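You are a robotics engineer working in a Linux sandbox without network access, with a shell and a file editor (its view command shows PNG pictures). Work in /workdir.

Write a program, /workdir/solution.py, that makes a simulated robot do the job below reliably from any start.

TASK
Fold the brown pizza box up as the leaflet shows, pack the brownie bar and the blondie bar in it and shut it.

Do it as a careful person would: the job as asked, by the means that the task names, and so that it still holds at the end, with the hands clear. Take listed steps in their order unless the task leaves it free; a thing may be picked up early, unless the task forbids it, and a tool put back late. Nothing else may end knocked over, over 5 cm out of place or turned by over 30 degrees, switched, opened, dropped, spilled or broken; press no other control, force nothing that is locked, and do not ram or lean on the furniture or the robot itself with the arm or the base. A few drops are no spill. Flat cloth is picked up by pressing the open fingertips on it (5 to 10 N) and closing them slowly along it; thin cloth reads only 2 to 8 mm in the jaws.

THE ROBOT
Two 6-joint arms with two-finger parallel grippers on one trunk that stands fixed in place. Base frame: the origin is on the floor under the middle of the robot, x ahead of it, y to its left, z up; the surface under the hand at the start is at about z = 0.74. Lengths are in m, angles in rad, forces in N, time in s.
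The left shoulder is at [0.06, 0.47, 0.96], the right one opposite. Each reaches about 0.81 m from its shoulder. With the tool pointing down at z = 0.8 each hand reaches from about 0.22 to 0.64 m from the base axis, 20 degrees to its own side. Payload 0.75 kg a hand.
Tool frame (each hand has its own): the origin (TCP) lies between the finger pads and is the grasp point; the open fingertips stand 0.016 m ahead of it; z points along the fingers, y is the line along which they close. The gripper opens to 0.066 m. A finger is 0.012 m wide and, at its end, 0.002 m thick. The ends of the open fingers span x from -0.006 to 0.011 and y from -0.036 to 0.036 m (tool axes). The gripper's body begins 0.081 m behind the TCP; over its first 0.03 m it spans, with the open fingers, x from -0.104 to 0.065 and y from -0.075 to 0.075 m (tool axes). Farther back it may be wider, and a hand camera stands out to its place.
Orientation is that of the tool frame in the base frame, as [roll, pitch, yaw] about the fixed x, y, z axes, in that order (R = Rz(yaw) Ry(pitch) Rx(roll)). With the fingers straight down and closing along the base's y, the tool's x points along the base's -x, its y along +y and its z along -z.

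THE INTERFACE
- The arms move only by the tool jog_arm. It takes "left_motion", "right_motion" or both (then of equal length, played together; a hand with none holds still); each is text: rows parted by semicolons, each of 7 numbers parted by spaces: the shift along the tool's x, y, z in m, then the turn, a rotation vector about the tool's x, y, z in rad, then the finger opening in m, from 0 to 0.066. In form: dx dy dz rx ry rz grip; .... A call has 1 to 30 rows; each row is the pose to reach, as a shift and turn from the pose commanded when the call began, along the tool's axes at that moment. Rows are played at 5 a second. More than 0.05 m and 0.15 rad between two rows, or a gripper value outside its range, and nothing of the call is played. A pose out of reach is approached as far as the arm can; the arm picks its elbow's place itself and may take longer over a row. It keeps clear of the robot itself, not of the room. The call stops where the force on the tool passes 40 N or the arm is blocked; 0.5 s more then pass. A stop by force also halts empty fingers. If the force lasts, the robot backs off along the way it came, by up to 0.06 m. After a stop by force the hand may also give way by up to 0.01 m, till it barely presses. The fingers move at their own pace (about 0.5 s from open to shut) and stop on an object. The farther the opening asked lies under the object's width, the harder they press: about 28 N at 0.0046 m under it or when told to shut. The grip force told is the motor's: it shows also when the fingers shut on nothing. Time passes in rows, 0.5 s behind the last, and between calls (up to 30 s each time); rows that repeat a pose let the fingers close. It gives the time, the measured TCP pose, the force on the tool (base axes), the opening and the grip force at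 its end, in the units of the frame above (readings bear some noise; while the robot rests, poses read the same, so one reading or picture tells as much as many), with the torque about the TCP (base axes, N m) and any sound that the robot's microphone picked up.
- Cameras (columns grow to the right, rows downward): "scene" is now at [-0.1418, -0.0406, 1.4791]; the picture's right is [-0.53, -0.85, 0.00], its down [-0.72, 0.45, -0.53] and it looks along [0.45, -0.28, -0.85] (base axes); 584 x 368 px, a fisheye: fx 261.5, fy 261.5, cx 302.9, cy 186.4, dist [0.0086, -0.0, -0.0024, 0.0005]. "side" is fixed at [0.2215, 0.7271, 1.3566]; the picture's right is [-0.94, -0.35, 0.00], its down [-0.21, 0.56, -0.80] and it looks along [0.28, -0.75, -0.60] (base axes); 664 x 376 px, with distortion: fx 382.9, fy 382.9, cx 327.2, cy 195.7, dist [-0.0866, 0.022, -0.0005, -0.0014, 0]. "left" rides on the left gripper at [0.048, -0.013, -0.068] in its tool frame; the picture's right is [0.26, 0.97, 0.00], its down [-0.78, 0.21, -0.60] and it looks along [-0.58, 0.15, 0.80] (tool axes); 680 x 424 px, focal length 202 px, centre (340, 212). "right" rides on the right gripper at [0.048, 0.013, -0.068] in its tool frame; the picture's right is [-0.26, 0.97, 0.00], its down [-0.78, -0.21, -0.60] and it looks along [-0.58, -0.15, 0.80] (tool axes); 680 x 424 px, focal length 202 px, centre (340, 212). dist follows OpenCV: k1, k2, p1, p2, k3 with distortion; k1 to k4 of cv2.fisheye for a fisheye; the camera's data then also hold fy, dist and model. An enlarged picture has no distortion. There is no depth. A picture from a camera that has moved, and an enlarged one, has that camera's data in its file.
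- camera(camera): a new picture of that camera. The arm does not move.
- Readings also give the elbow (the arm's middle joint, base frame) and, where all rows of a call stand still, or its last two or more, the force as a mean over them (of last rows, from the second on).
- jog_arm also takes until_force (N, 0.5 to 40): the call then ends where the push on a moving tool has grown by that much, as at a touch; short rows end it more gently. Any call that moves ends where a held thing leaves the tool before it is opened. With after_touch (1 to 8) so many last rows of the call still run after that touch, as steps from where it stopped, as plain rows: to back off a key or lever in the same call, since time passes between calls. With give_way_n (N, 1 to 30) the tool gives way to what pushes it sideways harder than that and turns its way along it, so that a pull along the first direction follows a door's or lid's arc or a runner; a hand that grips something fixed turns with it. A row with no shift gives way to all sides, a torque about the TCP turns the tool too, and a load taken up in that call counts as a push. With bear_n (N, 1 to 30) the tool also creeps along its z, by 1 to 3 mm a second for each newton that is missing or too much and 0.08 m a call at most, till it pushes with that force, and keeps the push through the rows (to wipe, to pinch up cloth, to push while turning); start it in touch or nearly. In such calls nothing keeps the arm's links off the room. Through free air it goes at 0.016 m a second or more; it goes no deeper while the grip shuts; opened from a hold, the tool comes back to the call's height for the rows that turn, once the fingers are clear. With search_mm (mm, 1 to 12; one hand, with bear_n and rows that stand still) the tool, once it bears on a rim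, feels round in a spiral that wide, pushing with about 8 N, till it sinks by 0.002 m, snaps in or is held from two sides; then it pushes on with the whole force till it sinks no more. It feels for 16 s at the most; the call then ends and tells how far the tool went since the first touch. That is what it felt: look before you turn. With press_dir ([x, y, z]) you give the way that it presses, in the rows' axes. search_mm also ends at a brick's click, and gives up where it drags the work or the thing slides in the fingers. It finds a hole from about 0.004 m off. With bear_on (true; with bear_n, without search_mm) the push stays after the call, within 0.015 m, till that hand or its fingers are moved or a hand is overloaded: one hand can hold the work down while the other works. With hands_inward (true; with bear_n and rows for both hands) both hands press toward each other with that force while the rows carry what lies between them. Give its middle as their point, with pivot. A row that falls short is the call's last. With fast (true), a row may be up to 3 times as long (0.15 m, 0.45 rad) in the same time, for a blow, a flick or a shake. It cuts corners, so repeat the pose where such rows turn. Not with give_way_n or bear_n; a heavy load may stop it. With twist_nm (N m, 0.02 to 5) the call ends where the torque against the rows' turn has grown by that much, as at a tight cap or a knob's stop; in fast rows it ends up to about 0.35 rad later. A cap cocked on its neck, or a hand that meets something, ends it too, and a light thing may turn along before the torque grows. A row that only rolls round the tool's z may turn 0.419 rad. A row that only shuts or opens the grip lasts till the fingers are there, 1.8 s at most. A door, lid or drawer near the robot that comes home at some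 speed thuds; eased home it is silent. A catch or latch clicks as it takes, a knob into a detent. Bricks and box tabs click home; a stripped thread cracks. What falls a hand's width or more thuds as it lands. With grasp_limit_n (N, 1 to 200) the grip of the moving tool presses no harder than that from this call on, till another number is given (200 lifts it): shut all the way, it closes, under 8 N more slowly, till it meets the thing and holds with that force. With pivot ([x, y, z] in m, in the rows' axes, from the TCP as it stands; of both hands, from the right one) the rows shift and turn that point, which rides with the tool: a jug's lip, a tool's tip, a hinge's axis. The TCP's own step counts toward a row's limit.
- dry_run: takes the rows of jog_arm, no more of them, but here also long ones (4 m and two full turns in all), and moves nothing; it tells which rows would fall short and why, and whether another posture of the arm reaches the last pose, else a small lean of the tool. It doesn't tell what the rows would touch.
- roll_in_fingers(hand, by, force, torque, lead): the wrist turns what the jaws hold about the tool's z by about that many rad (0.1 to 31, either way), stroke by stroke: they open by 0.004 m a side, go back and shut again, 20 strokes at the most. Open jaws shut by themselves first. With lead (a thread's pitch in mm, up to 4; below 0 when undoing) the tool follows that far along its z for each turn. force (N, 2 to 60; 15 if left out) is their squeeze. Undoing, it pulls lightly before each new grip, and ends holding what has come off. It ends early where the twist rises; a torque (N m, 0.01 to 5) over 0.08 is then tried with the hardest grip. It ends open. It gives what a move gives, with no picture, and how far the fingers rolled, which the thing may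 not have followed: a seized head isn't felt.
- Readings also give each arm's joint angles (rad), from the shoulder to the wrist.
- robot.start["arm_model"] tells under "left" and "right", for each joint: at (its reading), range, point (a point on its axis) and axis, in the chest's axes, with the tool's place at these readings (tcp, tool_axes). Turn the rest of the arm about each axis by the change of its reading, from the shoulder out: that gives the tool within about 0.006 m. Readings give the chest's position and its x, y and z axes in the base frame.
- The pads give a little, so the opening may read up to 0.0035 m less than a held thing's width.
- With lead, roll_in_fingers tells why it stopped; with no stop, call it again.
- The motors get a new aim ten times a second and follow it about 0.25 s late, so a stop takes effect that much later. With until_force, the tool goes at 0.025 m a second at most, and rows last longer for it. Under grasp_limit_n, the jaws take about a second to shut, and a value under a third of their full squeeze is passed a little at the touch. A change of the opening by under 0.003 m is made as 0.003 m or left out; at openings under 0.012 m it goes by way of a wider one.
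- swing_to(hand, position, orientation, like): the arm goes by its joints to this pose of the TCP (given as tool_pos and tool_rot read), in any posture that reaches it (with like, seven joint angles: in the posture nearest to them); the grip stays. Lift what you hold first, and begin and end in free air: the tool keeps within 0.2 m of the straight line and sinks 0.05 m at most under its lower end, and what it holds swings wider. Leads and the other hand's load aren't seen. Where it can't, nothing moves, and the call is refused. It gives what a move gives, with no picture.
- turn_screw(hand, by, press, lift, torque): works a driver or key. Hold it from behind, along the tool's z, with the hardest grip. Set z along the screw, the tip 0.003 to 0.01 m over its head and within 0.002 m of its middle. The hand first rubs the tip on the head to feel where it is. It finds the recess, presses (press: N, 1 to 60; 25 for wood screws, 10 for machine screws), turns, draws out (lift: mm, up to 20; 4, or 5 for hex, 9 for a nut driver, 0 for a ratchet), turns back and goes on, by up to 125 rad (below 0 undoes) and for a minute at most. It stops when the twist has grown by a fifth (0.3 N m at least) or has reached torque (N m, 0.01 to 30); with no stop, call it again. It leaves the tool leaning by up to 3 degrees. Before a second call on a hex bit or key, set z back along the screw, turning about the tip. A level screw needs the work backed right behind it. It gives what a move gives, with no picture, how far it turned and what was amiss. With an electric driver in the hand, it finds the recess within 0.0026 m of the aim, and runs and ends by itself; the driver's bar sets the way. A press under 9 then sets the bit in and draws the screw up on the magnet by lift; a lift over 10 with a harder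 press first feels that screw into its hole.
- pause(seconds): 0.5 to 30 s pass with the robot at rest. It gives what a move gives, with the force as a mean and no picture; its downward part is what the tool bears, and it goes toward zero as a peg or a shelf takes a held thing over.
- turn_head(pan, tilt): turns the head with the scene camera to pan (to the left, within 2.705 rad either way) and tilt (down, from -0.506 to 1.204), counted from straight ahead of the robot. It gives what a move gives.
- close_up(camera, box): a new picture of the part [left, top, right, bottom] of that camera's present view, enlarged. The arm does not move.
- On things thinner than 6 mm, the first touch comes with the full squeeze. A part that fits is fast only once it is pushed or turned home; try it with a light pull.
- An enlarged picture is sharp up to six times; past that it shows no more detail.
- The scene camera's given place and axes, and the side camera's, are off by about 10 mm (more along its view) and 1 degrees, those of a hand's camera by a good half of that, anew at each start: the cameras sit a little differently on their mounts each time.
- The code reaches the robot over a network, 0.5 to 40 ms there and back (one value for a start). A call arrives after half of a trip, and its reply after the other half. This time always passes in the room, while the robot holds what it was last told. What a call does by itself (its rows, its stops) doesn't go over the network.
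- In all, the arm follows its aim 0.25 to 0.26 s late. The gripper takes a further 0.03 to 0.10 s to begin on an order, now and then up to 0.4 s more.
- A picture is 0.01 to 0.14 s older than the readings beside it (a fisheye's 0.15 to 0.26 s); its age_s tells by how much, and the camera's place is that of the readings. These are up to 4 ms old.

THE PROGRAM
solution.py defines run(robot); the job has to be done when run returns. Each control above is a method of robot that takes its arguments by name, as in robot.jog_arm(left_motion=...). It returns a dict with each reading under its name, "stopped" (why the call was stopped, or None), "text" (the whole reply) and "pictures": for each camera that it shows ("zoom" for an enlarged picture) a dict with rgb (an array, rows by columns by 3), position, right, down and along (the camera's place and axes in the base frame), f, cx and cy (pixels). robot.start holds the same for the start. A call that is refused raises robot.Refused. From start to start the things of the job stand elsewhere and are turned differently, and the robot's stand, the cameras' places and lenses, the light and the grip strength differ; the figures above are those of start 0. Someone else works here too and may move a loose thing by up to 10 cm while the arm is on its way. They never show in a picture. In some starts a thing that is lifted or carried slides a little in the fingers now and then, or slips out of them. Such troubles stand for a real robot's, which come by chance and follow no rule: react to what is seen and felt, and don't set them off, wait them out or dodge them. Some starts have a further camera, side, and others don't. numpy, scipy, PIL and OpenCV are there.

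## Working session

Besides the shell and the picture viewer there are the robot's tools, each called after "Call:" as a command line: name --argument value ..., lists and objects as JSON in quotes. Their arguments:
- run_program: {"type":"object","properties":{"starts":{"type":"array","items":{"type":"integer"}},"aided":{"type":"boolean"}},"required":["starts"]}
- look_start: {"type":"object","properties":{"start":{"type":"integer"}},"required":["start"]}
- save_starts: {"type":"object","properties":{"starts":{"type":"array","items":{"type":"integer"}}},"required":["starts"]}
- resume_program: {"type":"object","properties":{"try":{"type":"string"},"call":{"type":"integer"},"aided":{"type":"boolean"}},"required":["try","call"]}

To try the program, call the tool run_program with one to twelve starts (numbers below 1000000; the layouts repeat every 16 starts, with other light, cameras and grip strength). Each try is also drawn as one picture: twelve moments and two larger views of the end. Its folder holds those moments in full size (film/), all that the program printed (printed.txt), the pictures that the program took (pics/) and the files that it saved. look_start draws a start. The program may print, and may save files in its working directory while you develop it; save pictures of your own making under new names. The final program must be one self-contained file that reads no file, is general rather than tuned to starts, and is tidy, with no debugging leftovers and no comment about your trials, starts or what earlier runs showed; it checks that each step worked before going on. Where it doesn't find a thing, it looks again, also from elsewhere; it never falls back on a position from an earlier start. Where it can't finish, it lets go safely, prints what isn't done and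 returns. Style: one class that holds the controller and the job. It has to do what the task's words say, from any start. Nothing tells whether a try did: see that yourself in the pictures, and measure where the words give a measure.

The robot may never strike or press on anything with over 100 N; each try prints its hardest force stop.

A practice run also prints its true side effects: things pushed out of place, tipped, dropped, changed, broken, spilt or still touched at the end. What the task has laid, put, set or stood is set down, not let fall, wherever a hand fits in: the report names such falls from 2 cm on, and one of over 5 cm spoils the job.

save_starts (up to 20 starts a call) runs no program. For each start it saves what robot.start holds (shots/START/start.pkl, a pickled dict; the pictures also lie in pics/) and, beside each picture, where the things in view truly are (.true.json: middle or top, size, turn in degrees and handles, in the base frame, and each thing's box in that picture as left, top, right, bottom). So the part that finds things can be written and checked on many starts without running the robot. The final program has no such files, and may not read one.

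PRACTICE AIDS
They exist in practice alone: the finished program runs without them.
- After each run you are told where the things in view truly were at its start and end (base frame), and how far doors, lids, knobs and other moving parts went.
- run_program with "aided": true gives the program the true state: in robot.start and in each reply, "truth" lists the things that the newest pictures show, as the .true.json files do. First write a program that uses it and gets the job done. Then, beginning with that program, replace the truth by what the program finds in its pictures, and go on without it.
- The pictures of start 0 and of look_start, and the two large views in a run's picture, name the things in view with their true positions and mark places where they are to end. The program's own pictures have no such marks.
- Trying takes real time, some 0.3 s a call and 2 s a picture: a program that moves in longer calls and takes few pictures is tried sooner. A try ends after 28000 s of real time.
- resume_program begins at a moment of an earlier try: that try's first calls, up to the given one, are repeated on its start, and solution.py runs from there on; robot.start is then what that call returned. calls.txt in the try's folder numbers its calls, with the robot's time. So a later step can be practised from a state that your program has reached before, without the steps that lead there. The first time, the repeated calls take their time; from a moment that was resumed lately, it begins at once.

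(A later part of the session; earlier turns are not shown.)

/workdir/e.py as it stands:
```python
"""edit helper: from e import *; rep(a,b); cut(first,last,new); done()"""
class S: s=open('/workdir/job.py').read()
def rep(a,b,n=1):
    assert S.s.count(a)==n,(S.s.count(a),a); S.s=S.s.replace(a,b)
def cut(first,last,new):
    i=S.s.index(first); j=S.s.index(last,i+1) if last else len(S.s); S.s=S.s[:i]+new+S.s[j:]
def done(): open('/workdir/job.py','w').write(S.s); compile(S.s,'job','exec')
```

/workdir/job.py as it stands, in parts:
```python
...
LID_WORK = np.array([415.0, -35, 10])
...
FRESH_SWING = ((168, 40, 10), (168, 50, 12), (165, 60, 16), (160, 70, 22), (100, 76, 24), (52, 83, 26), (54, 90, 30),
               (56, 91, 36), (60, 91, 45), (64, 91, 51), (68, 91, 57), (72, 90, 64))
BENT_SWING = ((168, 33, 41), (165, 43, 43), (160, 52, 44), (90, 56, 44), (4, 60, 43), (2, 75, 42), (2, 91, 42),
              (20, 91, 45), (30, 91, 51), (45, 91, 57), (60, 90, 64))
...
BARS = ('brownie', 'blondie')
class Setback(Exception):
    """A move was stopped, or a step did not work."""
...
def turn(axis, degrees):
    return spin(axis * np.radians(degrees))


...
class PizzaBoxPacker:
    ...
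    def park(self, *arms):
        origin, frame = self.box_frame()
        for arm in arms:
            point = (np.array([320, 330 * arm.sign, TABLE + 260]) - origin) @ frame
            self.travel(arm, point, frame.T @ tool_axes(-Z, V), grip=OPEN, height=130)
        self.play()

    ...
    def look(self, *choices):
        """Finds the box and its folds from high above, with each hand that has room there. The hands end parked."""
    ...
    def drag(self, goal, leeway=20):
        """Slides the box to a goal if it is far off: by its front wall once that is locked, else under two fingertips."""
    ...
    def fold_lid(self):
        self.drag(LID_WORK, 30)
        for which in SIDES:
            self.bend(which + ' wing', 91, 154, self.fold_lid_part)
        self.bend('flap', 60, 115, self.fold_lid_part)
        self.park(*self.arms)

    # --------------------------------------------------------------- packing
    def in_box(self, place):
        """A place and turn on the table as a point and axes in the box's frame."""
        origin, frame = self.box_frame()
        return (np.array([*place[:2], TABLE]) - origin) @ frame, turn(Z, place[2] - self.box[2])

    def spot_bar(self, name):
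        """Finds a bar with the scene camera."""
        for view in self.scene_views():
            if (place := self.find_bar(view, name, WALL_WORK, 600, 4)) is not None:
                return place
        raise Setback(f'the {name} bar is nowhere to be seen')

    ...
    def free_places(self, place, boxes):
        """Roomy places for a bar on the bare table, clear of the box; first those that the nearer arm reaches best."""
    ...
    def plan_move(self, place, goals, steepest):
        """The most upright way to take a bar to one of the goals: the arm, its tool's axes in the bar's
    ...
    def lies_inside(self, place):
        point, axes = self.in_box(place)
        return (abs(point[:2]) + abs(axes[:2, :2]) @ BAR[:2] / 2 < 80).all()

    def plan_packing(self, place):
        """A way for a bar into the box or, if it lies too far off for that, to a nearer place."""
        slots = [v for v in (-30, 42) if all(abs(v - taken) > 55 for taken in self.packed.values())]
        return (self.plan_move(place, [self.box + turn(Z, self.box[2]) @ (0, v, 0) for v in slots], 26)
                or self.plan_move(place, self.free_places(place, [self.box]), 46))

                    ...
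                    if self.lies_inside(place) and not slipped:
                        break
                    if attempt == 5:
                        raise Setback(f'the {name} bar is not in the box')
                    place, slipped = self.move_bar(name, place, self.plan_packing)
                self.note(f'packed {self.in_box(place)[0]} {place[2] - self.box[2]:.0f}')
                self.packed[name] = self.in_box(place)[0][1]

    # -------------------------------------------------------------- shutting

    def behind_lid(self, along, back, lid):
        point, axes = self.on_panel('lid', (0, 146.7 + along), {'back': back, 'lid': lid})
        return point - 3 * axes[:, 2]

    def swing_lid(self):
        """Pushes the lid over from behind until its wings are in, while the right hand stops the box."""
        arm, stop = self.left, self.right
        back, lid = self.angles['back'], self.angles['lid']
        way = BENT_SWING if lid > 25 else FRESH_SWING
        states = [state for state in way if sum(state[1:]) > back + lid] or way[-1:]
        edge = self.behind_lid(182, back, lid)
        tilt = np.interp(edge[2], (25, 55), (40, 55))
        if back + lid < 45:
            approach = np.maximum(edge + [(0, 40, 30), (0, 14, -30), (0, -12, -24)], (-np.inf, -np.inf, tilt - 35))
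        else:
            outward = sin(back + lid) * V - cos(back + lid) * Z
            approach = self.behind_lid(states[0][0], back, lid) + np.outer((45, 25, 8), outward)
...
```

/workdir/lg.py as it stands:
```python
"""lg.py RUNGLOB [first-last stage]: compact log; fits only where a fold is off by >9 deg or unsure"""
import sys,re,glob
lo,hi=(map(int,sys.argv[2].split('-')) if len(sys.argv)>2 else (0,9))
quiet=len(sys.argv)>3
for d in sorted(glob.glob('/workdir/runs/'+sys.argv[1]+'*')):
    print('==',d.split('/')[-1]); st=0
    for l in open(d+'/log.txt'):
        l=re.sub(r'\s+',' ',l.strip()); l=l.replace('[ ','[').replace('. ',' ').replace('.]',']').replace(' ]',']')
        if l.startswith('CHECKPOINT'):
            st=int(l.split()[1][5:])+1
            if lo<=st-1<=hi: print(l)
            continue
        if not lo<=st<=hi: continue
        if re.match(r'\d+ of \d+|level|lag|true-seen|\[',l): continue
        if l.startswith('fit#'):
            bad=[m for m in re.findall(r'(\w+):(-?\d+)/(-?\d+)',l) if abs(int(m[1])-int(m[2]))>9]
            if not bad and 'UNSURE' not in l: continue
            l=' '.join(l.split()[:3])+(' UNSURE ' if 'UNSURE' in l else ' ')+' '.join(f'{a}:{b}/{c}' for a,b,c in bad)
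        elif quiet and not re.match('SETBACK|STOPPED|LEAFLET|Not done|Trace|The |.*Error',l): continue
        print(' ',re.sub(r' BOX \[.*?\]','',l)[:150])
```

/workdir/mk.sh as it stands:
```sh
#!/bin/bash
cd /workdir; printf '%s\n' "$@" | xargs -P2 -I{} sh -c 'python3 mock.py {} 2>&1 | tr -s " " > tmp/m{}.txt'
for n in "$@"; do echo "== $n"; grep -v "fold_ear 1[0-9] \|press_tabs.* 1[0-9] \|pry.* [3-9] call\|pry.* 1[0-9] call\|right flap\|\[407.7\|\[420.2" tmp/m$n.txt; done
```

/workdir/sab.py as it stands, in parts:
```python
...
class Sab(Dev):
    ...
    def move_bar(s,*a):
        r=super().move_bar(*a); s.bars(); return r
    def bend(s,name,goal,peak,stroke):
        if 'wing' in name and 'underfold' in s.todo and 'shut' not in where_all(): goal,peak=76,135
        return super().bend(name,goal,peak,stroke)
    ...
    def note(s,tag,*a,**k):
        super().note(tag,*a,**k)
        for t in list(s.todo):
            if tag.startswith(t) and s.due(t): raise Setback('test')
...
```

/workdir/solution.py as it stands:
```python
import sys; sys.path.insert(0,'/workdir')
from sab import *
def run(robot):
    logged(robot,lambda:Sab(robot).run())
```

```bash
cd /workdir && cat > ed.py <<'E'
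from e import *
cut('    def plan_packing(self','    # -------------------------------------------------------------- shutting','''    def plan_packing(self, place, slots):
        """A way for a bar to a free slot in the box or, if it lies too far off for that, to a nearer place."""
        free = [v for v in slots if all(abs(v - taken) > 55 for taken in self.packed.values())]
        return (self.plan_move(place, [self.box + turn(Z, self.box[2]) @ (0, v, 0) for v in free], 26)
                or self.plan_move(place, self.free_places(place, [self.box]), 46))

    def pack_bar(self, name, slots):
        """Sets a bar down in the box. If it slips from the fingers, it is taken up again, wherever it lands."""
        place, slipped = self.spot_bar(name), False
        for attempt in itertools.count():
            if self.lies_inside(place) and not slipped:
                break
            if attempt == 5:
                raise Setback(f'the {name} bar is not in the box')
            place, slipped = self.move_bar(name, place, lambda start: self.plan_packing(start, slots))
        self.note(f'packed {self.in_box(place)[0]} {place[2] - self.box[2]:.0f}')
        self.packed[name] = self.in_box(place)[0][1]

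    def pack(self):
        """Packs the first bar into the slot that the second need not be carried over."""
        self.look()
        self.drag(LID_WORK, 30)
        second = self.in_box(self.spot_bar(BARS[1]))[0]
        slots = sorted((-30, 42), key=lambda v: -abs(v - second[1]))
        for name in BARS:
            if name not in self.packed:
                self.pack_bar(name, slots)

''')
rep('''        self.bend('flap', 60, 115, self.fold_lid_part)
        self.park(*self.arms)
''','''        self.bend('flap', 60, 115, self.fold_lid_part)
        self.park(*self.arms)
''')
done()
E
PYTHONPATH=. python3 ed.py && python3 build.py dev && ./mk.sh 0 1 2 3 4 5 6 7 8 9 10 11 12 13 14 15 2>&1 | grep -v "fold_ear 8" | cut -c1-130 | tr '\n' ';' | sed 's/==/\n/g'
```

```text
 0;leaflet grip_bar/pick_bar 23 call 283 row 4 [ 321. 334. 1015.] [ 527. -301. 746.] [-104. -22. -81.];time 702 calls 324;
 1;time 701 calls 324;
 2;time 701 calls 324;
 3;WARN moved brownie [ 594. -220. 25.1] 52;WARN moved blondie [ 550. -180. 30.6] 340;time 791 calls 389;
 4;time 701 calls 324;
 5;plate grip_bar/pick_bar 12 call 259 row 3 [ 321. 334. 1015.] [ 272. -305. 754.] [ 66. 28. -88.];time 701 calls 324;
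 6;time 702 calls 324;
 7;time 703 calls 324;
 8;leaflet pick_bar/move_bar 9 call 280 row 2 [ 321. 334. 1015.] [ 560. -348. 773.] [-104. -22. -81.];leaflet grip_bar/pick_bar 3 call 284 row 0 [ 321. 334. 1015.] [ 567. -340. 764.] [-104. -22. -81.];leaflet limit_grip/grip_bar 7 call 285 row 0 [ 321. 334. 1015.] [ 574. -331. 783.] [-104. -22. -81.];leaflet move_bar/pack_bar 18 call 288 row 0 [ 321. 334. 1015.] [ 568. -346. 797.] [-104. -22. -81.];time 700 calls 324;
 9;WARN moved brownie [ 586. -208. 26.5] 52;time 766 calls 370;
 10;time 701 calls 324;
 11;leaflet pick_bar/move_bar 25 call 280 row 2 [ 321. 334. 1015.] [ 539. -331. 774.] [-104. -22. -81.];leaflet grip_bar/pick_bar 13 call 283 row 4 [ 321. 334. 1015.] [ 538. -331. 746.] [-104. -22. -81.];time 700 calls 324;
 12;leaflet pick_bar/move_bar 17 call 280 row 2 [ 321. 334. 1015.] [ 558. -335. 773.] [-15. 49. -14.];leaflet grip_bar/pick_bar 6 call 283 row 4 [ 321. 334. 1015.] [ 557. -335. 746.] [-17. 52. -20.];leaflet limit_grip/grip_bar 11 call 285 row 0 [ 321. 334. 1015.] [ 569. -314. 783.] [-3. 36. 16.];time 702 calls 324;
 13;leaflet grip_bar/pick_bar 20 call 284 row 0 [ 321. 334. 1015.] [ 557. -317. 782.] [-104. 22. -81.];leaflet limit_grip/grip_bar 20 call 285 row 0 [ 321. 334. 1015.] [ 557. -317. 782.] [-104. 22. -81.];time 701 calls 324;
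 14;WARN moved brownie [ 594. -220. 25.1] 52;time 771 calls 371;
 15;leaflet pick_bar/move_bar 1 call 277 row 13 [ 321. 334. 1015.] [ 635. -274. 852.] [ -6. -33. 10.];leaflet grip_bar/pick_bar 1 call 284 row 1 [ 321. 334. 1015.] [ 653. -254. 786.] [-52. -11. -94.];leaflet limit_grip/grip_bar 1 call 285 row 0 [ 321. 334. 1015.] [ 653. -254. 786.] [-52. -11. -94.];leaflet move_bar/pack_bar 1 call 288 row 4 [ 321. 334. 1015.] [ 631. -244. 826.] [-91. -0. -81.];time 703 calls 324;
```

```bash
cd /workdir && cat solution.py && sed -n '/def plan_packing/,/def behind_lid/p' job.py && python3 lg.py 065_start56 8-9 | cut -c1-120 && python3 lg.py 065_start62 8-9 | cut -c1-120
```

```text
import sys; sys.path.insert(0,'/workdir')
from dev import *
def run(robot):
    logged(robot,lambda:Dev(robot).run())
    def plan_packing(self, place, slots):
        """A way for a bar to a free slot in the box or, if it lies too far off for that, to a nearer place."""
        free = [v for v in slots if all(abs(v - taken) > 55 for taken in self.packed.values())]
        return (self.plan_move(place, [self.box + turn(Z, self.box[2]) @ (0, v, 0) for v in free], 26)
                or self.plan_move(place, self.free_places(place, [self.box]), 46))

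    def pack_bar(self, name, slots):
        """Sets a bar down in the box. If it slips from the fingers, it is taken up again, wherever it lands."""
        place, slipped = self.spot_bar(name), False
        for attempt in itertools.count():
            if self.lies_inside(place) and not slipped:
                break
            if attempt == 5:
                raise Setback(f'the {name} bar is not in the box')
            place, slipped = self.move_bar(name, place, lambda start: self.plan_packing(start, slots))
        self.note(f'packed {self.in_box(place)[0]} {place[2] - self.box[2]:.0f}')
        self.packed[name] = self.in_box(place)[0][1]

    def pack(self):
        """Packs the first bar into the slot that the second need not be carried over."""
        self.look()
        self.drag(LID_WORK, 30)
        second = self.in_box(self.spot_bar(BARS[1]))[0]
        slots = sorted((-30, 42), key=lambda v: -abs(v - second[1]))
        for name in BARS:
            if name not in self.packed:
                self.pack_bar(name, slots)

    # -------------------------------------------------------------- shutting

    def behind_lid(self, along, back, lid):
== 065_start56
  wings err [0.1 2.5 -0.6] back=90 lid=47 FBE=90 NBE=90
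  SABOTAGE after_swing
  SETBACK test lid=66
  box 0.48 [410 -48 7.5] back=42 lid=31 NBE=86
  wings err [0.5 0.6 1.5] back=90 lid=43 NBE=90
  landed err [1.4 0.8 2.4] lid=67 flap=68
  backed [-2.5 97.3 37.7] flap=69
  tucked err [2 -1.1 -1.4] lid=82 flap=111
  pressed err [1.9 0.3 0.6] lid=90 flap=90
  ajar -33
CHECKPOINT stage8 call 406 t 855.7 cpu 42
== 065_start62
  wings err [0.1 3.2 -0.4] back=90 lid=43 FBE=90 NBE=90
  SABOTAGE after_swing
  SETBACK test lid=64
  box 0.60 [406 -32 11.5] back=42 lid=29 NBE=86
  wings err [-0.2 2.2 -1.1] back=90 lid=41 NBE=90
  landed err [0.9 0.9 1.4] lid=70
  SABOTAGE landed
  SETBACK test
  box 0.62 [402 -16 9.5] back=47 lid=39 NBE=87
  wings err [1.1 0.9 0.4] back=90 lid=47 NBE=90
  landed err [1.1 0.8 0.9] lid=69
  backed [0.2 97.8 36.5] flap=68
  tucked err [1.9 0.5 1.4] lid=82 flap=116
  pressed err [2 -1.2 4.1] lid=91 flap=90
  ajar -26
CHECKPOINT stage8 call 450 t 952.6 cpu 52
```

```bash
cd /workdir && cat > ed.py <<'E'
from e import *
rep("way = BENT_SWING if lid > 25 else FRESH_SWING","way = BENT_SWING if lid > 18 else FRESH_SWING")
done()
E
PYTHONPATH=. python3 ed.py && python3 build.py dev && ./mk.sh 4 | cut -c1-100
```

```text
== 4
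hands pinch_fold/fold_ear 8 call 110 row 29 [440. 103. 761.] [468. -51. 789.] [([-104., 22., -81.]),
time 701 calls 324
```

Call:
run_program --starts '[64,65,66,67,69,72,73,75,76,77,78,79]' --aided true

```text
start 64: the program ran to its end; ended at 816 s after 379 calls; force stops 0; side effects: none; picture: runs/066_start64/film.png
truly, at the start (base frame, m): brown pizza box middle [0.379, -0.023, 0.741], turned 23.0 degrees; brownie bar middle [0.297, -0.291, 0.75], turned 17.0 degrees; brown pizza box inside top [0.379, -0.022, 0.742], turned 23.0 degrees; blondie bar middle [0.534, -0.29, 0.75], turned 3.0 degrees; brown pizza box back wall middle [0.331, 0.088, 0.741], turned to -0.0 degrees (shut 90.0, open 0.0); brown pizza box left side middle [0.272, -0.069, 0.741], turned to 0.0 degrees (shut 90.0, open 0.0); brown pizza box left back ear middle [0.225, 0.041, 0.741], turned to 0.0 degrees (shut 90.0, open 0.0); brown pizza box right side middle [0.487, 0.023, 0.741], turned to 0.0 degrees (shut 90.0, open 0.0); brown pizza box right back ear middle [0.439, 0.133, 0.741], turned to 0.0 degrees (shut 90.0, open 0.0); brown pizza box front wall middle [0.427, -0.134, 0.741], turned to -0.0 degrees (shut 90.0, open 0.0); brown pizza box wall top middle [0.438, -0.16, 0.741], turned to -0.0 degrees (shut 90.0, open 0.0); brown pizza box left front ear middle [0.32, -0.181, 0.741], turned to -0.0 degrees (shut 90.0, open 0.0); brown pizza box lid middle [0.285, 0.195, 0.741], turned to 0.0 degrees (shut 90.0, open 0.0); brown pizza box right front ear middle [0.534, -0.088, 0.741], turned to -0.0 degrees (shut 90.0, open 0.0); brown pizza box inner wall middle [0.449, -0.186, 0.741], turned to -0.0 degrees (shut 90.0, open 0.0); brown pizza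 box left lid wing middle [0.184, 0.156, 0.741], turned to 0.0 degrees (shut 90.0, open 0.0)
truly, at the end (base frame, m): brown pizza box middle [0.404, -0.038, 0.741], turned 11.0 degrees; brownie bar middle [0.401, 0.006, 0.752], turned 11.0 degrees; brown pizza box inside top [0.404, -0.037, 0.742], turned 11.0 degrees; blondie bar middle [0.407, -0.069, 0.752], turned 11.0 degrees; brown pizza box left front ear middle [0.36, -0.14, 0.767], turned to 89.6 degrees (shut 90.0, open 0.0); brown pizza box wall top middle [0.421, -0.129, 0.793], turned to 86.6 degrees (shut 90.0, open 0.0); brown pizza box front wall middle [0.421, -0.131, 0.767], turned to 89.5 degrees (shut 90.0, open 0.0); brown pizza box inner wall middle [0.42, -0.126, 0.768], turned to 92.6 degrees (shut 90.0, open 0.0); brown pizza box lid flap middle [0.42, -0.123, 0.768], turned to 88.3 degrees (shut 90.0, open 0.0); brown pizza box right front ear middle [0.482, -0.117, 0.767], turned to 89.6 degrees (shut 90.0, open 0.0); brown pizza box left lid wing middle [0.318, -0.053, 0.77], turned to 91.0 degrees (shut 90.0, open 0.0); brown pizza box left side middle [0.314, -0.054, 0.767], turned to 89.3 degrees (shut 90.0, open 0.0); brown pizza box back wall middle [0.387, 0.056, 0.767], turned to 89.2 degrees (shut 90.0, open 0.0); brown pizza box lid middle [0.403, -0.034, 0.791], turned to 91.8 degrees (shut 90.0, open 0.0); brown pizza box left back ear middle [0.324, 0.042, 0.767], turned to 89.5 degrees (shut 90.0, open 0.0); brown pizza box right back ear middle [0.449, 0.065, 0.767], turned to 89.6 degrees (shut 90.0, open 0.0)
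truly, parts that move: brown pizza box back wall turns from 90 (shut) to 0 (open) degrees: -0 at the start, -0.8 to 90.5 on the way, 89.2 at the end; brown pizza box left side turns from 90 (shut) to 0 (open) degrees: 0 at the start, 0 to 141.2 on the way, 89.3 at the end; brown pizza box left back ear turns from 90 (shut) to 0 (open) degrees: 0 at the start, -4.4 to 149 on the way, 89.5 at the end; brown pizza box right side turns from 90 (shut) to 0 (open) degrees: 0 at the start, 0 to 141.2 on the way, 89.4 at the end; brown pizza box right back ear turns from 90 (shut) to 0 (open) degrees: 0 at the start, -7 to 152.3 on the way, 89.6 at the end; brown pizza box front wall turns from 90 (shut) to 0 (open) degrees: -0 at the start, -0.1 to 90.5 on the way, 89.5 at the end; brown pizza box wall top turns from 90 (shut) to 0 (open) degrees: -0 at the start, -0 to 90.6 on the way, 86.6 at the end; brown pizza box left front ear turns from 90 (shut) to 0 (open) degrees: -0 at the start, -4.2 to 134.9 on the way, 89.6 at the end
0 setbacks

start 65: the program ran to its end; ended at 840 s after 408 calls; force stops 0; side effects: none; picture: runs/066_start65/film.png
truly, at the start (base frame, m): brown pizza box middle [0.434, 0.038, 0.741], turned 12.0 degrees; brownie bar middle [0.328, -0.312, 0.75], turned 1.0 degrees; brown pizza box inside top [0.434, 0.039, 0.742], turned 12.0 degrees; blondie bar middle [0.521, -0.363, 0.75], turned 18.0 degrees; brown pizza box left side middle [0.319, 0.014, 0.741], turned to 0.0 degrees (shut 90.0, open 0.0); brown pizza box left back ear middle [0.295, 0.131, 0.741], turned to 0.0 degrees (shut 90.0, open 0.0); brown pizza box back wall middle [0.409, 0.156, 0.741], turned to -0.0 degrees (shut 90.0, open 0.0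); brown pizza box left front ear middle [0.345, -0.105, 0.741], turned to -0.0 degrees (shut 90.0, open 0.0); brown pizza box front wall middle [0.459, -0.08, 0.741], turned to -0.0 degrees (shut 90.0, open 0.0); brown pizza box inner wall middle [0.471, -0.135, 0.741], turned to -0.0 degrees (shut 90.0, open 0.0); brown pizza box wall top middle [0.465, -0.108, 0.741], turned to -0.0 degrees (shut 90.0, open 0.0); brown pizza box right side middle [0.548, 0.063, 0.741], turned to 0.0 degrees (shut 90.0, open 0.0); brown pizza box right back ear middle [0.523, 0.18, 0.741], turned to 0.0 degrees (shut 90.0, open 0.0); brown pizza box left lid wing middle [0.278, 0.252, 0.741], turned to 0.0 degrees (shut 90.0, open 0.0); brown pizza box lid middle [0.384, 0.271, 0.741], turned to 0.0 degrees (shut 90.0, open 0.0); brown pizza box right front ear middle [0.573, -0.056, 0.741], turned to -0.0 degrees (shut 90.0, open 0.0)
truly, at the end (base frame, m): brown pizza box middle [0.419, -0.043, 0.741], turned 8.0 degrees; brownie bar middle [0.416, -0.004, 0.752], turned 9.0 degrees; brown pizza box inside top [0.419, -0.042, 0.742], turned 8.0 degrees; brown pizza box wall top middle [0.433, -0.134, 0.793], turned to 87.0 degrees (shut 90.0, open 0.0); brown pizza box left front ear middle [0.371, -0.143, 0.767], turned to 89.6 degrees (shut 90.0, open 0.0); brown pizza box front wall middle [0.433, -0.137, 0.767], turned to 89.5 degrees (shut 90.0, open 0.0); brown pizza box inner wall middle [0.432, -0.132, 0.768], turned to 92.2 degrees (shut 90.0, open 0.0); brown pizza box lid flap middle [0.432, -0.128, 0.766], turned to 86.0 degrees (shut 90.0, open 0.0); brown pizza box right front ear middle [0.494, -0.125, 0.767], turned to 89.6 degrees (shut 90.0, open 0.0); brown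 pizza box left back ear middle [0.298, 0.057, 0.766], turned to -29.4 degrees (shut 90.0, open 0.0); brown pizza box left side middle [0.329, -0.056, 0.767], turned to 89.0 degrees (shut 90.0, open 0.0); brown pizza box left lid wing middle [0.332, -0.053, 0.769], turned to 90.4 degrees (shut 90.0, open 0.0); brown pizza box back wall middle [0.405, 0.052, 0.767], turned to 87.8 degrees (shut 90.0, open 0.0); brown pizza box lid middle [0.418, -0.037, 0.79], turned to 93.9 degrees (shut 90.0, open 0.0); brown pizza box right back ear middle [0.469, 0.058, 0.767], turned to 89.6 degrees (shut 90.0, open 0.0); brown pizza box right lid wing middle [0.505, -0.028, 0.769], turned to 91.6 degrees (shut 90.0, open 0.0)
truly, parts that move: brown pizza box left side turns from 90 (shut) to 0 (open) degrees: 0 at the start, 0 to 145.4 on the way, 89 at the end; brown pizza box left back ear turns from 90 (shut) to 0 (open) degrees: 0 at the start, -33.6 to 0.1 on the way, -29.4 at the end; brown pizza box back wall turns from 90 (shut) to 0 (open) degrees: -0 at the start, -1.2 to 90.5 on the way, 87.8 at the end; brown pizza box left front ear turns from 90 (shut) to 0 (open) degrees: -0 at the start, -17.3 to 135.2 on the way, 89.6 at the end; brown pizza box front wall turns from 90 (shut) to 0 (open) degrees: -0 at the start, -0.2 to 94.1 on the way, 89.5 at the end; brown pizza box inner wall turns from 90 (shut) to 0 (open) degrees: -0 at the start, -0 to 125.8 on the way, 92.2 at the end; brown pizza box wall top turns from 90 (shut) to 0 (open) degrees: -0 at the start, -0 to 91.3 on the way, 87 at the end; brown pizza box right side turns from 90 (shut) to 0 (open) degrees: 0 at the start, 0 to 143 on the way, 89.4 at the end
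0 setbacks

start 66: the program ran to its end; ended at 1225 s after 552 calls; force stops 0; side effects: none; picture: runs/066_start66/film.png
truly, at the start (base frame, m): brown pizza box middle [0.359, -0.051, 0.741], turned 2.0 degrees; brownie bar middle [0.309, -0.322, 0.75], turned 11.0 degrees; brown pizza box inside top [0.359, -0.05, 0.742], turned 2.0 degrees; blondie bar middle [0.451, -0.327, 0.75], turned 1.0 degrees; brown pizza box left side middle [0.242, -0.055, 0.741], turned to 0.0 degrees (shut 90.0, open 0.0); brown pizza box left back ear middle [0.237, 0.064, 0.741], turned to 0.0 degrees (shut 90.0, open 0.0); brown pizza box back wall middle [0.354, 0.07, 0.741], turned to -0.0 degrees (shut 90.0, open 0.0); brown pizza box left front ear middle [0.247, -0.177, 0.741], turned to -0.0 degrees (shut 90.0, open 0.0); brown pizza box front wall middle [0.364, -0.171, 0.741], turned to -0.0 degrees (shut 90.0, open 0.0); brown pizza box wall top middle [0.365, -0.2, 0.741], turned to -0.0 degrees (shut 90.0, open 0.0); brown pizza box right side middle [0.476, -0.046, 0.741], turned to 0.0 degrees (shut 90.0, open 0.0); brown pizza box inner wall middle [0.366, -0.228, 0.741], turned to -0.0 degrees (shut 90.0, open 0.0); brown pizza box right back ear middle [0.471, 0.074, 0.741], turned to 0.0 degrees (shut 90.0, open 0.0); brown pizza box left lid wing middle [0.241, 0.186, 0.741], turned to 0.0 degrees (shut 90.0, open 0.0); brown pizza box lid middle [0.349, 0.187, 0.741], turned to 0.0 degrees (shut 90.0, open 0.0); brown pizza box right front ear middle [0.48, -0.168, 0.741], turned to -0.0 degrees (shut 90.0, open 0.0)
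truly, at the end (base frame, m): brown pizza box middle [0.395, -0.099, 0.741], turned 6.0 degrees; brownie bar middle [0.39, -0.048, 0.752], turned 6.0 degrees; blondie bar middle [0.398, -0.12, 0.752], turned 7.0 degrees; brown pizza box lid flap middle [0.403, -0.178, 0.887], turned to 24.8 degrees (shut 90.0, open 0.0); brown pizza box wall top middle [0.404, -0.191, 0.793], turned to 86.4 degrees (shut 90.0, open 0.0); brown pizza box left front ear middle [0.343, -0.197, 0.767], turned to 89.6 degrees (shut 90.0, open 0.0); brown pizza box front wall middle [0.405, -0.194, 0.767], turned to 89.5 degrees (shut 90.0, open 0.0); brown pizza box inner wall middle [0.404, -0.188, 0.768], turned to 92.7 degrees (shut 90.0, open 0.0); brown pizza box left lid wing middle [0.308, -0.101, 0.823], turned to 90.8 degrees (shut 90.0, open 0.0); brown pizza box lid middle [0.393, -0.078, 0.839], turned to 64.6 degrees (shut 90.0, open 0.0); brown pizza box right front ear middle [0.466, -0.185, 0.767], turned to 89.6 degrees (shut 90.0, open 0.0); brown pizza box left side middle [0.304, -0.108, 0.767], turned to 89.1 degrees (shut 90.0, open 0.0); brown pizza box right lid wing middle [0.482, -0.083, 0.823], turned to 87.9 degrees (shut 90.0, open 0.0); brown pizza box right side middle [0.486, -0.09, 0.767], turned to 89.4 degrees (shut 90.0, open 0.0); brown pizza box left back ear middle [0.322, -0.014, 0.767], turned to 89.3 degrees (shut 90.0, open 0.0); brown pizza box back wall middle [0.385, -0.003, 0.767], turned to 84.8 degrees (shut 90.0, open 0.0)
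truly, parts that move: brown pizza box left side turns from 90 (shut) to 0 (open) degrees: 0 at the start, 0 to 144.1 on the way, 89.1 at the end; brown pizza box left back ear turns from 90 (shut) to 0 (open) degrees: 0 at the start, -13.1 to 149.1 on the way, 89.3 at the end; brown pizza box back wall turns from 90 (shut) to 0 (open) degrees: -0 at the start, -0.6 to 90.6 on the way, 84.8 at the end; brown pizza box left front ear turns from 90 (shut) to 0 (open) degrees: -0 at the start, -13.1 to 134.5 on the way, 89.6 at the end; brown pizza box front wall turns from 90 (shut) to 0 (open) degrees: -0 at the start, -0.1 to 93 on the way, 89.5 at the end; brown pizza box wall top turns from 90 (shut) to 0 (open) degrees: -0 at the start, -0 to 91.9 on the way, 86.4 at the end; brown pizza box right side turns from 90 (shut) to 0 (open) degrees: 0 at the start, 0 to 144 on the way, 89.4 at the end; brown pizza box inner wall turns from 90 (shut) to 0 (open) degrees: -0 at the start, -0 to 125.5 on the way, 92.7 at the end
5 setbacks Not done (the lid does not stay shut): shutting the lid

start 67: the program ran to its end; ended at 955 s after 463 calls; force stops 0; side effects: none; picture: runs/066_start67/film.png
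truly, at the start (base frame, m): brown pizza box middle [0.314, 0.155, 0.741], turned 40.0 degrees; brownie bar middle [0.482, -0.091, 0.75], turned 43.0 degrees; brown pizza box inside top [0.313, 0.156, 0.742], turned 40.0 degrees; blondie bar middle [0.623, -0.092, 0.75], turned 31.0 degrees; brown pizza box right side middle [0.404, 0.23, 0.741], turned to 0.0 degrees (shut 90.0, open 0.0); brown pizza box right front ear middle [0.482, 0.137, 0.741], turned to -0.0 degrees (shut 90.0, open 0.0); brown pizza box front wall middle [0.392, 0.063, 0.741], turned to -0.0 degrees (shut 90.0, open 0.0); brown pizza box right back ear middle [0.326, 0.322, 0.741], turned to 0.0 degrees (shut 90.0, open 0.0); brown pizza box back wall middle [0.236, 0.248, 0.741], turned to -0.0 degrees (shut 90.0, open 0.0); brown pizza box wall top middle [0.41, 0.041, 0.741], turned to -0.0 degrees (shut 90.0, open 0.0); brown pizza box inner wall middle [0.428, 0.019, 0.741], turned to -0.0 degrees (shut 90.0, open 0.0); brown pizza box left side middle [0.224, 0.08, 0.741], turned to 0.0 degrees (shut 90.0, open 0.0); brown pizza box left front ear middle [0.303, -0.013, 0.741], turned to -0.0 degrees (shut 90.0, open 0.0); brown pizza box left back ear middle [0.147, 0.172, 0.741], turned to 0.0 degrees (shut 90.0, open 0.0); brown pizza box right lid wing middle [0.242, 0.41, 0.741], turned to 0.0 degrees (shut 90.0, open 0.0); brown pizza box lid middle [0.161, 0.337, 0.741], turned to 0.0 degrees (shut 90.0, open 0.0)
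truly, at the end (base frame, m): brown pizza box middle [0.413, -0.038, 0.741], turned 11.0 degrees; brownie bar middle [0.419, 0.007, 0.752], turned 11.0 degrees; brown pizza box inside top [0.413, -0.037, 0.742], turned 11.0 degrees; blondie bar middle [0.429, -0.066, 0.752], turned 11.0 degrees; brown pizza box left front ear middle [0.37, -0.141, 0.767], turned to 89.6 degrees (shut 90.0, open 0.0); brown pizza box wall top middle [0.431, -0.129, 0.793], turned to 88.0 degrees (shut 90.0, open 0.0); brown pizza box front wall middle [0.431, -0.132, 0.767], turned to 89.5 degrees (shut 90.0, open 0.0); brown pizza box lid flap middle [0.43, -0.124, 0.771], turned to 90.2 degrees (shut 90.0, open 0.0); brown pizza box inner wall middle [0.43, -0.126, 0.768], turned to 91.2 degrees (shut 90.0, open 0.0); leaflet middle [0.553, 0.503, 0.873], turned -55.0 degrees; brown pizza box left lid wing middle [0.327, -0.056, 0.772], turned to 91.1 degrees (shut 90.0, open 0.0); brown pizza box right front ear middle [0.492, -0.117, 0.767], turned to 89.6 degrees (shut 90.0, open 0.0); brown pizza box left side middle [0.323, -0.056, 0.767], turned to 89.2 degrees (shut 90.0, open 0.0); brown pizza box lid middle [0.412, -0.035, 0.793], turned to 90.0 degrees (shut 90.0, open 0.0); brown pizza box back wall middle [0.394, 0.054, 0.767], turned to 90.0 degrees (shut 90.0, open 0.0); brown pizza box left back ear middle [0.332, 0.04, 0.767], turned to 89.6 degrees (shut 90.0, open 0.0)
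truly, parts that move: brown pizza box right side turns from 90 (shut) to 0 (open) degrees: 0 at the start, 0 to 141.8 on the way, 89.2 at the end; brown pizza box right front ear turns from 90 (shut) to 0 (open) degrees: -0 at the start, -8.2 to 135.8 on the way, 89.6 at the end; brown pizza box front wall turns from 90 (shut) to 0 (open) degrees: -0 at the start, -0.1 to 90.5 on the way, 89.5 at the end; brown pizza box right back ear turns from 90 (shut) to 0 (open) degrees: 0 at the start, -8.2 to 152.7 on the way, 89.6 at the end; brown pizza box back wall turns from 90 (shut) to 0 (open) degrees: -0 at the start, -1.6 to 90.5 on the way, 90 at the end; brown pizza box wall top turns from 90 (shut) to 0 (open) degrees: -0 at the start, -0.5 to 90 on the way, 88 at the end; brown pizza box inner wall turns from 90 (shut) to 0 (open) degrees: -0 at the start, -0 to 125.8 on the way, 91.2 at the end; brown pizza box left side turns from 90 (shut) to 0 (open) degrees: 0 at the start, 0 to 143.6 on the way, 89.2 at the end
0 setbacks

start 69: the program ran to its end; ended at 838 s after 395 calls; force stops 0; side effects: none; picture: runs/066_start69/film.png
truly, at the start (base frame, m): brown pizza box middle [0.396, -0.021, 0.741], turned -16.0 degrees; brownie bar middle [0.284, -0.301, 0.75], turned 9.0 degrees; brown pizza box inside top [0.397, -0.02, 0.742], turned -16.0 degrees; blondie bar middle [0.453, -0.312, 0.75], turned 29.0 degrees; brown pizza box left side middle [0.284, 0.011, 0.741], turned to 0.0 degrees (shut 90.0, open 0.0); brown pizza box right front ear middle [0.475, -0.17, 0.741], turned to -0.0 degrees (shut 90.0, open 0.0); brown pizza box inner wall middle [0.348, -0.191, 0.741], turned to -0.0 degrees (shut 90.0, open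 0.0); brown pizza box left front ear middle [0.251, -0.106, 0.741], turned to -0.0 degrees (shut 90.0, open 0.0); brown pizza box left back ear middle [0.317, 0.127, 0.741], turned to 0.0 degrees (shut 90.0, open 0.0); brown pizza box wall top middle [0.355, -0.164, 0.741], turned to -0.0 degrees (shut 90.0, open 0.0); brown pizza box front wall middle [0.363, -0.137, 0.741], turned to -0.0 degrees (shut 90.0, open 0.0); brown pizza box back wall middle [0.429, 0.095, 0.741], turned to -0.0 degrees (shut 90.0, open 0.0); brown pizza box right side middle [0.509, -0.053, 0.741], turned to 0.0 degrees (shut 90.0, open 0.0); brown pizza box left lid wing middle [0.358, 0.241, 0.741], turned to 0.0 degrees (shut 90.0, open 0.0); brown pizza box right back ear middle [0.541, 0.063, 0.741], turned to 0.0 degrees (shut 90.0, open 0.0); brown pizza box lid middle [0.461, 0.208, 0.741], turned to 0.0 degrees (shut 90.0, open 0.0)
truly, at the end (base frame, m): brown pizza box middle [0.417, -0.041, 0.741], turned 11.0 degrees; brownie bar middle [0.408, -0.001, 0.752], turned -169.0 degrees; brown pizza box inside top [0.417, -0.04, 0.742], turned 11.0 degrees; blondie bar middle [0.426, -0.071, 0.752], turned 11.0 degrees; brown pizza box left front ear middle [0.374, -0.143, 0.767], turned to 89.6 degrees (shut 90.0, open 0.0); brown pizza box wall top middle [0.435, -0.132, 0.793], turned to 87.1 degrees (shut 90.0, open 0.0); brown pizza box front wall middle [0.435, -0.134, 0.767], turned to 89.5 degrees (shut 90.0, open 0.0); brown pizza box lid flap middle [0.434, -0.127, 0.77], turned to 90.2 degrees (shut 90.0, open 0.0); brown pizza box inner wall middle [0.434, -0.129, 0.768], turned to 92.1 degrees (shut 90.0, open 0.0); brown pizza box left lid wing middle [0.332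, -0.058, 0.771], turned to 91.3 degrees (shut 90.0, open 0.0); brown pizza box right front ear middle [0.496, -0.12, 0.767], turned to 89.6 degrees (shut 90.0, open 0.0); brown pizza box left side middle [0.328, -0.058, 0.767], turned to 89.2 degrees (shut 90.0, open 0.0); brown pizza box lid middle [0.417, -0.038, 0.792], turned to 90.1 degrees (shut 90.0, open 0.0); brown pizza box back wall middle [0.4, 0.052, 0.767], turned to 90.3 degrees (shut 90.0, open 0.0); brown pizza box left back ear middle [0.338, 0.038, 0.767], turned to 89.8 degrees (shut 90.0, open 0.0); brown pizza box right back ear middle [0.463, 0.061, 0.767], turned to 89.8 degrees (shut 90.0, open 0.0)
truly, parts that move: brown pizza box left side turns from 90 (shut) to 0 (open) degrees: 0 at the start, -0.1 to 142.5 on the way, 89.2 at the end; brown pizza box right front ear turns from 90 (shut) to 0 (open) degrees: -0 at the start, -12.5 to 135.5 on the way, 89.6 at the end; brown pizza box inner wall turns from 90 (shut) to 0 (open) degrees: -0 at the start, -0 to 126 on the way, 92.1 at the end; brown pizza box left front ear turns from 90 (shut) to 0 (open) degrees: -0 at the start, -5.9 to 134.4 on the way, 89.6 at the end; brown pizza box left back ear turns from 90 (shut) to 0 (open) degrees: 0 at the start, -6.2 to 147.7 on the way, 89.8 at the end; brown pizza box wall top turns from 90 (shut) to 0 (open) degrees: -0 at the start, -0 to 91.7 on the way, 87.1 at the end; brown pizza box front wall turns from 90 (shut) to 0 (open) degrees: -0 at the start, -0.1 to 90.7 on the way, 89.5 at the end; brown pizza box back wall turns from 90 (shut) to 0 (open) degrees: -0 at the start, -0.9 to 90.5 on the way, 90.3 at the end
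0 setbacks

start 72: the program ran to its end; ended at 835 s after 395 calls; force stops 0; side effects: none; picture: runs/066_start72/film.png
truly, at the start (base frame, m): brown pizza box middle [0.431, 0.024, 0.741], turned 6.0 degrees; brownie bar middle [0.35, -0.322, 0.75], turned 3.0 degrees; brown pizza box inside top [0.431, 0.025, 0.742], turned 6.0 degrees; blondie bar middle [0.568, -0.339, 0.75], turned 27.0 degrees; brown pizza box left side middle [0.314, 0.012, 0.741], turned to 0.0 degrees (shut 90.0, open 0.0); brown pizza box left back ear middle [0.303, 0.132, 0.741], turned to 0.0 degrees (shut 90.0, open 0.0); brown pizza box left front ear middle [0.327, -0.109, 0.741], turned to -0.0 degrees (shut 90.0, open 0.0); brown pizza box back wall middle [0.419, 0.144, 0.741], turned to -0.0 degrees (shut 90.0, open 0.0); brown pizza box front wall middle [0.443, -0.096, 0.741], turned to -0.0 degrees (shut 90.0, open 0.0); brown pizza box wall top middle [0.445, -0.125, 0.741], turned to -0.0 degrees (shut 90.0, open 0.0); brown pizza box right side middle [0.548, 0.035, 0.741], turned to 0.0 degrees (shut 90.0, open 0.0); brown pizza box inner wall middle [0.448, -0.153, 0.741], turned to -0.0 degrees (shut 90.0, open 0.0); brown pizza box right back ear middle [0.536, 0.154, 0.741], turned to 0.0 degrees (shut 90.0, open 0.0); brown pizza box right front ear middle [0.559, -0.086, 0.741], turned to -0.0 degrees (shut 90.0, open 0.0); brown pizza box left lid wing middle [0.3, 0.254, 0.741], turned to 0.0 degrees (shut 90.0, open 0.0); brown pizza box lid middle [0.408, 0.26, 0.741], turned to 0.0 degrees (shut 90.0, open 0.0)
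truly, at the end (base frame, m): brown pizza box middle [0.409, -0.045, 0.741], turned 8.0 degrees; brownie bar middle [0.408, -0.003, 0.752], turned 8.0 degrees; brown pizza box inside top [0.409, -0.043, 0.742], turned 8.0 degrees; blondie bar middle [0.419, -0.074, 0.752], turned 8.0 degrees; brown pizza box wall top middle [0.423, -0.136, 0.793], turned to 86.2 degrees (shut 90.0, open 0.0); brown pizza box left front ear middle [0.361, -0.145, 0.767], turned to 89.6 degrees (shut 90.0, open 0.0); brown pizza box front wall middle [0.423, -0.138, 0.767], turned to 89.5 degrees (shut 90.0, open 0.0); brown pizza box inner wall middle [0.422, -0.133, 0.768], turned to 93.0 degrees (shut 90.0, open 0.0); brown pizza box lid flap middle [0.422, -0.131, 0.768], turned to 89.7 degrees (shut 90.0, open 0.0); brown pizza box right front ear middle [0.484, -0.127, 0.767], turned to 89.6 degrees (shut 90.0, open 0.0); brown pizza box left lid wing middle [0.323, -0.058, 0.771], turned to 91.0 degrees (shut 90.0, open 0.0); brown pizza box left side middle [0.319, -0.058, 0.767], turned to 89.2 degrees (shut 90.0, open 0.0); brown pizza box lid middle [0.409, -0.041, 0.791], turned to 90.6 degrees (shut 90.0, open 0.0); brown pizza box back wall middle [0.395, 0.049, 0.767], turned to 90.3 degrees (shut 90.0, open 0.0); brown pizza box left back ear middle [0.333, 0.037, 0.767], turned to 89.8 degrees (shut 90.0, open 0.0); brown pizza box right lid wing middle [0.495, -0.032, 0.771], turned to 91.3 degrees (shut 90.0, open 0.0)
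truly, parts that move: brown pizza box left side turns from 90 (shut) to 0 (open) degrees: 0 at the start, 0 to 141.5 on the way, 89.2 at the end; brown pizza box left back ear turns from 90 (shut) to 0 (open) degrees: 0 at the start, -7.8 to 149.2 on the way, 89.8 at the end; brown pizza box left front ear turns from 90 (shut) to 0 (open) degrees: -0 at the start, -7.8 to 134.3 on the way, 89.6 at the end; brown pizza box back wall turns from 90 (shut) to 0 (open) degrees: -0 at the start, -0.6 to 90.5 on the way, 90.3 at the end; brown pizza box front wall turns from 90 (shut) to 0 (open) degrees: -0 at the start, -0.2 to 90.5 on the way, 89.5 at the end; brown pizza box wall top turns from 90 (shut) to 0 (open) degrees: -0 at the start, -0 to 90.1 on the way, 86.2 at the end; brown pizza box right side turns from 90 (shut) to 0 (open) degrees: 0 at the start, 0 to 140.7 on the way, 89.2 at the end; brown pizza box inner wall turns from 90 (shut) to 0 (open) degrees: -0 at the start, -0 to 126.5 on the way, 93 at the end
0 setbacks

start 73: the program ran to its end; ended at 898 s after 436 calls; force stops 0; side effects: none; picture: runs/066_start73/film.png
truly, at the start (base frame, m): brown pizza box middle [0.344, 0.151, 0.741], turned 25.0 degrees; brownie bar middle [0.497, -0.1, 0.75], turned 44.0 degrees; brown pizza box inside top [0.343, 0.152, 0.742], turned 25.0 degrees; blondie bar middle [0.635, 0.196, 0.75], turned 5.0 degrees; brown pizza box left front ear middle [0.29, -0.009, 0.741], turned to -0.0 degrees (shut 90.0, open 0.0); brown pizza box inner wall middle [0.419, -0.009, 0.741], turned to -0.0 degrees (shut 90.0, open 0.0); brown pizza box wall top middle [0.407, 0.016, 0.741], turned to -0.0 degrees (shut 90.0, open 0.0);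 brown pizza box front wall middle [0.395, 0.042, 0.741], turned to -0.0 degrees (shut 90.0, open 0.0); brown pizza box right back ear middle [0.398, 0.309, 0.741], turned to 0.0 degrees (shut 90.0, open 0.0); brown pizza box left side middle [0.238, 0.101, 0.741], turned to 0.0 degrees (shut 90.0, open 0.0); brown pizza box right lid wing middle [0.339, 0.416, 0.741], turned to 0.0 degrees (shut 90.0, open 0.0); brown pizza box right front ear middle [0.501, 0.091, 0.741], turned to -0.0 degrees (shut 90.0, open 0.0); leaflet middle [0.412, 0.591, 0.873], turned -46.0 degrees; brown pizza box back wall middle [0.292, 0.26, 0.741], turned to -0.0 degrees (shut 90.0, open 0.0); brown pizza box lid middle [0.243, 0.366, 0.741], turned to 0.0 degrees (shut 90.0, open 0.0); brown pizza box right side middle [0.45, 0.201, 0.741], turned to 0.0 degrees (shut 90.0, open 0.0)
truly, at the end (base frame, m): brown pizza box middle [0.412, -0.035, 0.741], turned 10.0 degrees; brownie bar middle [0.419, -0.065, 0.752], turned 10.0 degrees; brown pizza box inside top [0.412, -0.034, 0.742], turned 10.0 degrees; blondie bar middle [0.406, 0.003, 0.752], turned 10.0 degrees; brown pizza box left front ear middle [0.367, -0.136, 0.767], turned to 89.6 degrees (shut 90.0, open 0.0); brown pizza box wall top middle [0.428, -0.126, 0.793], turned to 86.9 degrees (shut 90.0, open 0.0); leaflet middle [0.412, 0.591, 0.873], turned -46.0 degrees; brown pizza box front wall middle [0.428, -0.128, 0.767], turned to 89.5 degrees (shut 90.0, open 0.0); brown pizza box inner wall middle [0.428, -0.123, 0.768], turned to 92.3 degrees (shut 90.0, open 0.0); brown pizza box lid flap middle [0.427, -0.121, 0.769], turned to 89.1 degrees (shut 90.0, open 0.0); brown pizza box right front ear middle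 [0.489, -0.115, 0.767], turned to 89.6 degrees (shut 90.0, open 0.0); brown pizza box left lid wing middle [0.326, -0.049, 0.771], turned to 91.2 degrees (shut 90.0, open 0.0); brown pizza box left side middle [0.322, -0.05, 0.767], turned to 89.4 degrees (shut 90.0, open 0.0); brown pizza box back wall middle [0.396, 0.059, 0.767], turned to 89.5 degrees (shut 90.0, open 0.0); brown pizza box left back ear middle [0.334, 0.045, 0.767], turned to 89.6 degrees (shut 90.0, open 0.0); brown pizza box lid middle [0.412, -0.031, 0.792], turned to 91.1 degrees (shut 90.0, open 0.0)
truly, parts that move: brown pizza box left front ear turns from 90 (shut) to 0 (open) degrees: -0 at the start, -9.6 to 134.7 on the way, 89.6 at the end; brown pizza box inner wall turns from 90 (shut) to 0 (open) degrees: -0 at the start, -0 to 125.9 on the way, 92.3 at the end; brown pizza box wall top turns from 90 (shut) to 0 (open) degrees: -0 at the start, -0.6 to 89.4 on the way, 86.9 at the end; brown pizza box front wall turns from 90 (shut) to 0 (open) degrees: -0 at the start, -0.1 to 90.5 on the way, 89.5 at the end; brown pizza box right back ear turns from 90 (shut) to 0 (open) degrees: 0 at the start, -8 to 152.3 on the way, 89.6 at the end; brown pizza box left side turns from 90 (shut) to 0 (open) degrees: 0 at the start, 0 to 142.5 on the way, 89.4 at the end; brown pizza box right lid wing turns from 90 (shut) to 0 (open) degrees: 0 at the start, 0 to 152.7 on the way, 91.1 at the end; brown pizza box right front ear turns from 90 (shut) to 0 (open) degrees: -0 at the start, -8 to 135.2 on the way, 89.6 at the end
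0 setbacks

start 75: the program ran to its end; ended at 847 s after 408 calls; force stops 0; side effects: none; picture: runs/066_start75/film.png
truly, at the start (base frame, m): brown pizza box middle [0.37, 0.022, 0.741], turned -6.0 degrees; brownie bar middle [0.351, -0.347, 0.75], turned -5.0 degrees; brown pizza box inside top [0.37, 0.023, 0.742], turned -6.0 degrees; blondie bar middle [0.547, -0.322, 0.75], turned 31.0 degrees; brown pizza box left side middle [0.253, 0.035, 0.741], turned to 0.0 degrees (shut 90.0, open 0.0); brown pizza box front wall middle [0.357, -0.098, 0.741], turned to -0.0 degrees (shut 90.0, open 0.0); brown pizza box back wall middle [0.383, 0.142, 0.741], turned to -0.0 degrees (shut 90.0, open 0.0); brown pizza box right side middle [0.486, 0.009, 0.741], turned to 0.0 degrees (shut 90.0, open 0.0); brown pizza box wall top middle [0.354, -0.126, 0.741], turned to -0.0 degrees (shut 90.0, open 0.0); brown pizza box left front ear middle [0.241, -0.086, 0.741], turned to -0.0 degrees (shut 90.0, open 0.0); brown pizza box left back ear middle [0.267, 0.154, 0.741], turned to 0.0 degrees (shut 90.0, open 0.0); brown pizza box inner wall middle [0.351, -0.154, 0.741], turned to -0.0 degrees (shut 90.0, open 0.0); brown pizza box right front ear middle [0.473, -0.111, 0.741], turned to -0.0 degrees (shut 90.0, open 0.0); brown pizza box right back ear middle [0.499, 0.129, 0.741], turned to 0.0 degrees (shut 90.0, open 0.0); brown pizza box lid middle [0.395, 0.258, 0.741], turned to 0.0 degrees (shut 90.0, open 0.0); brown pizza box left lid wing middle [0.288, 0.274, 0.741], turned to 0.0 degrees (shut 90.0, open 0.0)
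truly, at the end (base frame, m): brown pizza box middle [0.409, -0.042, 0.741], turned 10.0 degrees; brownie bar middle [0.408, 0.0, 0.752], turned 10.0 degrees; brown pizza box inside top [0.409, -0.041, 0.742], turned 10.0 degrees; blondie bar middle [0.416, -0.073, 0.752], turned 9.0 degrees; brown pizza box left front ear middle [0.363, -0.143, 0.767], turned to 89.6 degrees (shut 90.0, open 0.0); brown pizza box wall top middle [0.425, -0.133, 0.793], turned to 87.1 degrees (shut 90.0, open 0.0); brown pizza box front wall middle [0.425, -0.135, 0.767], turned to 89.5 degrees (shut 90.0, open 0.0); brown pizza box inner wall middle [0.424, -0.13, 0.768], turned to 92.0 degrees (shut 90.0, open 0.0); brown pizza box lid flap middle [0.424, -0.128, 0.769], turned to 89.5 degrees (shut 90.0, open 0.0); brown pizza box right front ear middle [0.486, -0.123, 0.767], turned to 89.6 degrees (shut 90.0, open 0.0); brown pizza box left lid wing middle [0.323, -0.057, 0.771], turned to 91.0 degrees (shut 90.0, open 0.0); brown pizza box left side middle [0.319, -0.057, 0.767], turned to 89.3 degrees (shut 90.0, open 0.0); brown pizza box lid middle [0.408, -0.039, 0.792], turned to 90.7 degrees (shut 90.0, open 0.0); brown pizza box back wall middle [0.393, 0.051, 0.767], turned to 90.0 degrees (shut 90.0, open 0.0); brown pizza box left back ear middle [0.331, 0.038, 0.767], turned to 89.6 degrees (shut 90.0, open 0.0); brown pizza box right back ear middle [0.456, 0.06, 0.767], turned to 89.6 degrees (shut 90.0, open 0.0)
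truly, parts that move: brown pizza box left side turns from 90 (shut) to 0 (open) degrees: 0 at the start, 0 to 142 on the way, 89.3 at the end; brown pizza box front wall turns from 90 (shut) to 0 (open) degrees: -0 at the start, -0.1 to 90.5 on the way, 89.5 at the end; brown pizza box back wall turns from 90 (shut) to 0 (open) degrees: -0 at the start, -0.5 to 90.5 on the way, 90 at the end; brown pizza box right side turns from 90 (shut) to 0 (open) degrees: 0 at the start, 0 to 145.3 on the way, 89.2 at the end; brown pizza box wall top turns from 90 (shut) to 0 (open) degrees: -0 at the start, -0 to 90.3 on the way, 87.1 at the end; brown pizza box left front ear turns from 90 (shut) to 0 (open) degrees: -0 at the start, -8.9 to 134 on the way, 89.6 at the end; brown pizza box left back ear turns from 90 (shut) to 0 (open) degrees: 0 at the start, -8.9 to 149.2 on the way, 89.6 at the end; brown pizza box inner wall turns from 90 (shut) to 0 (open) degrees: -0 at the start, -0 to 126.2 on the way, 92 at the end
0 setbacks

start 76: the program ran to its end; ended at 800 s after 381 calls; force stops 0; side effects: none; picture: runs/066_start76/film.png
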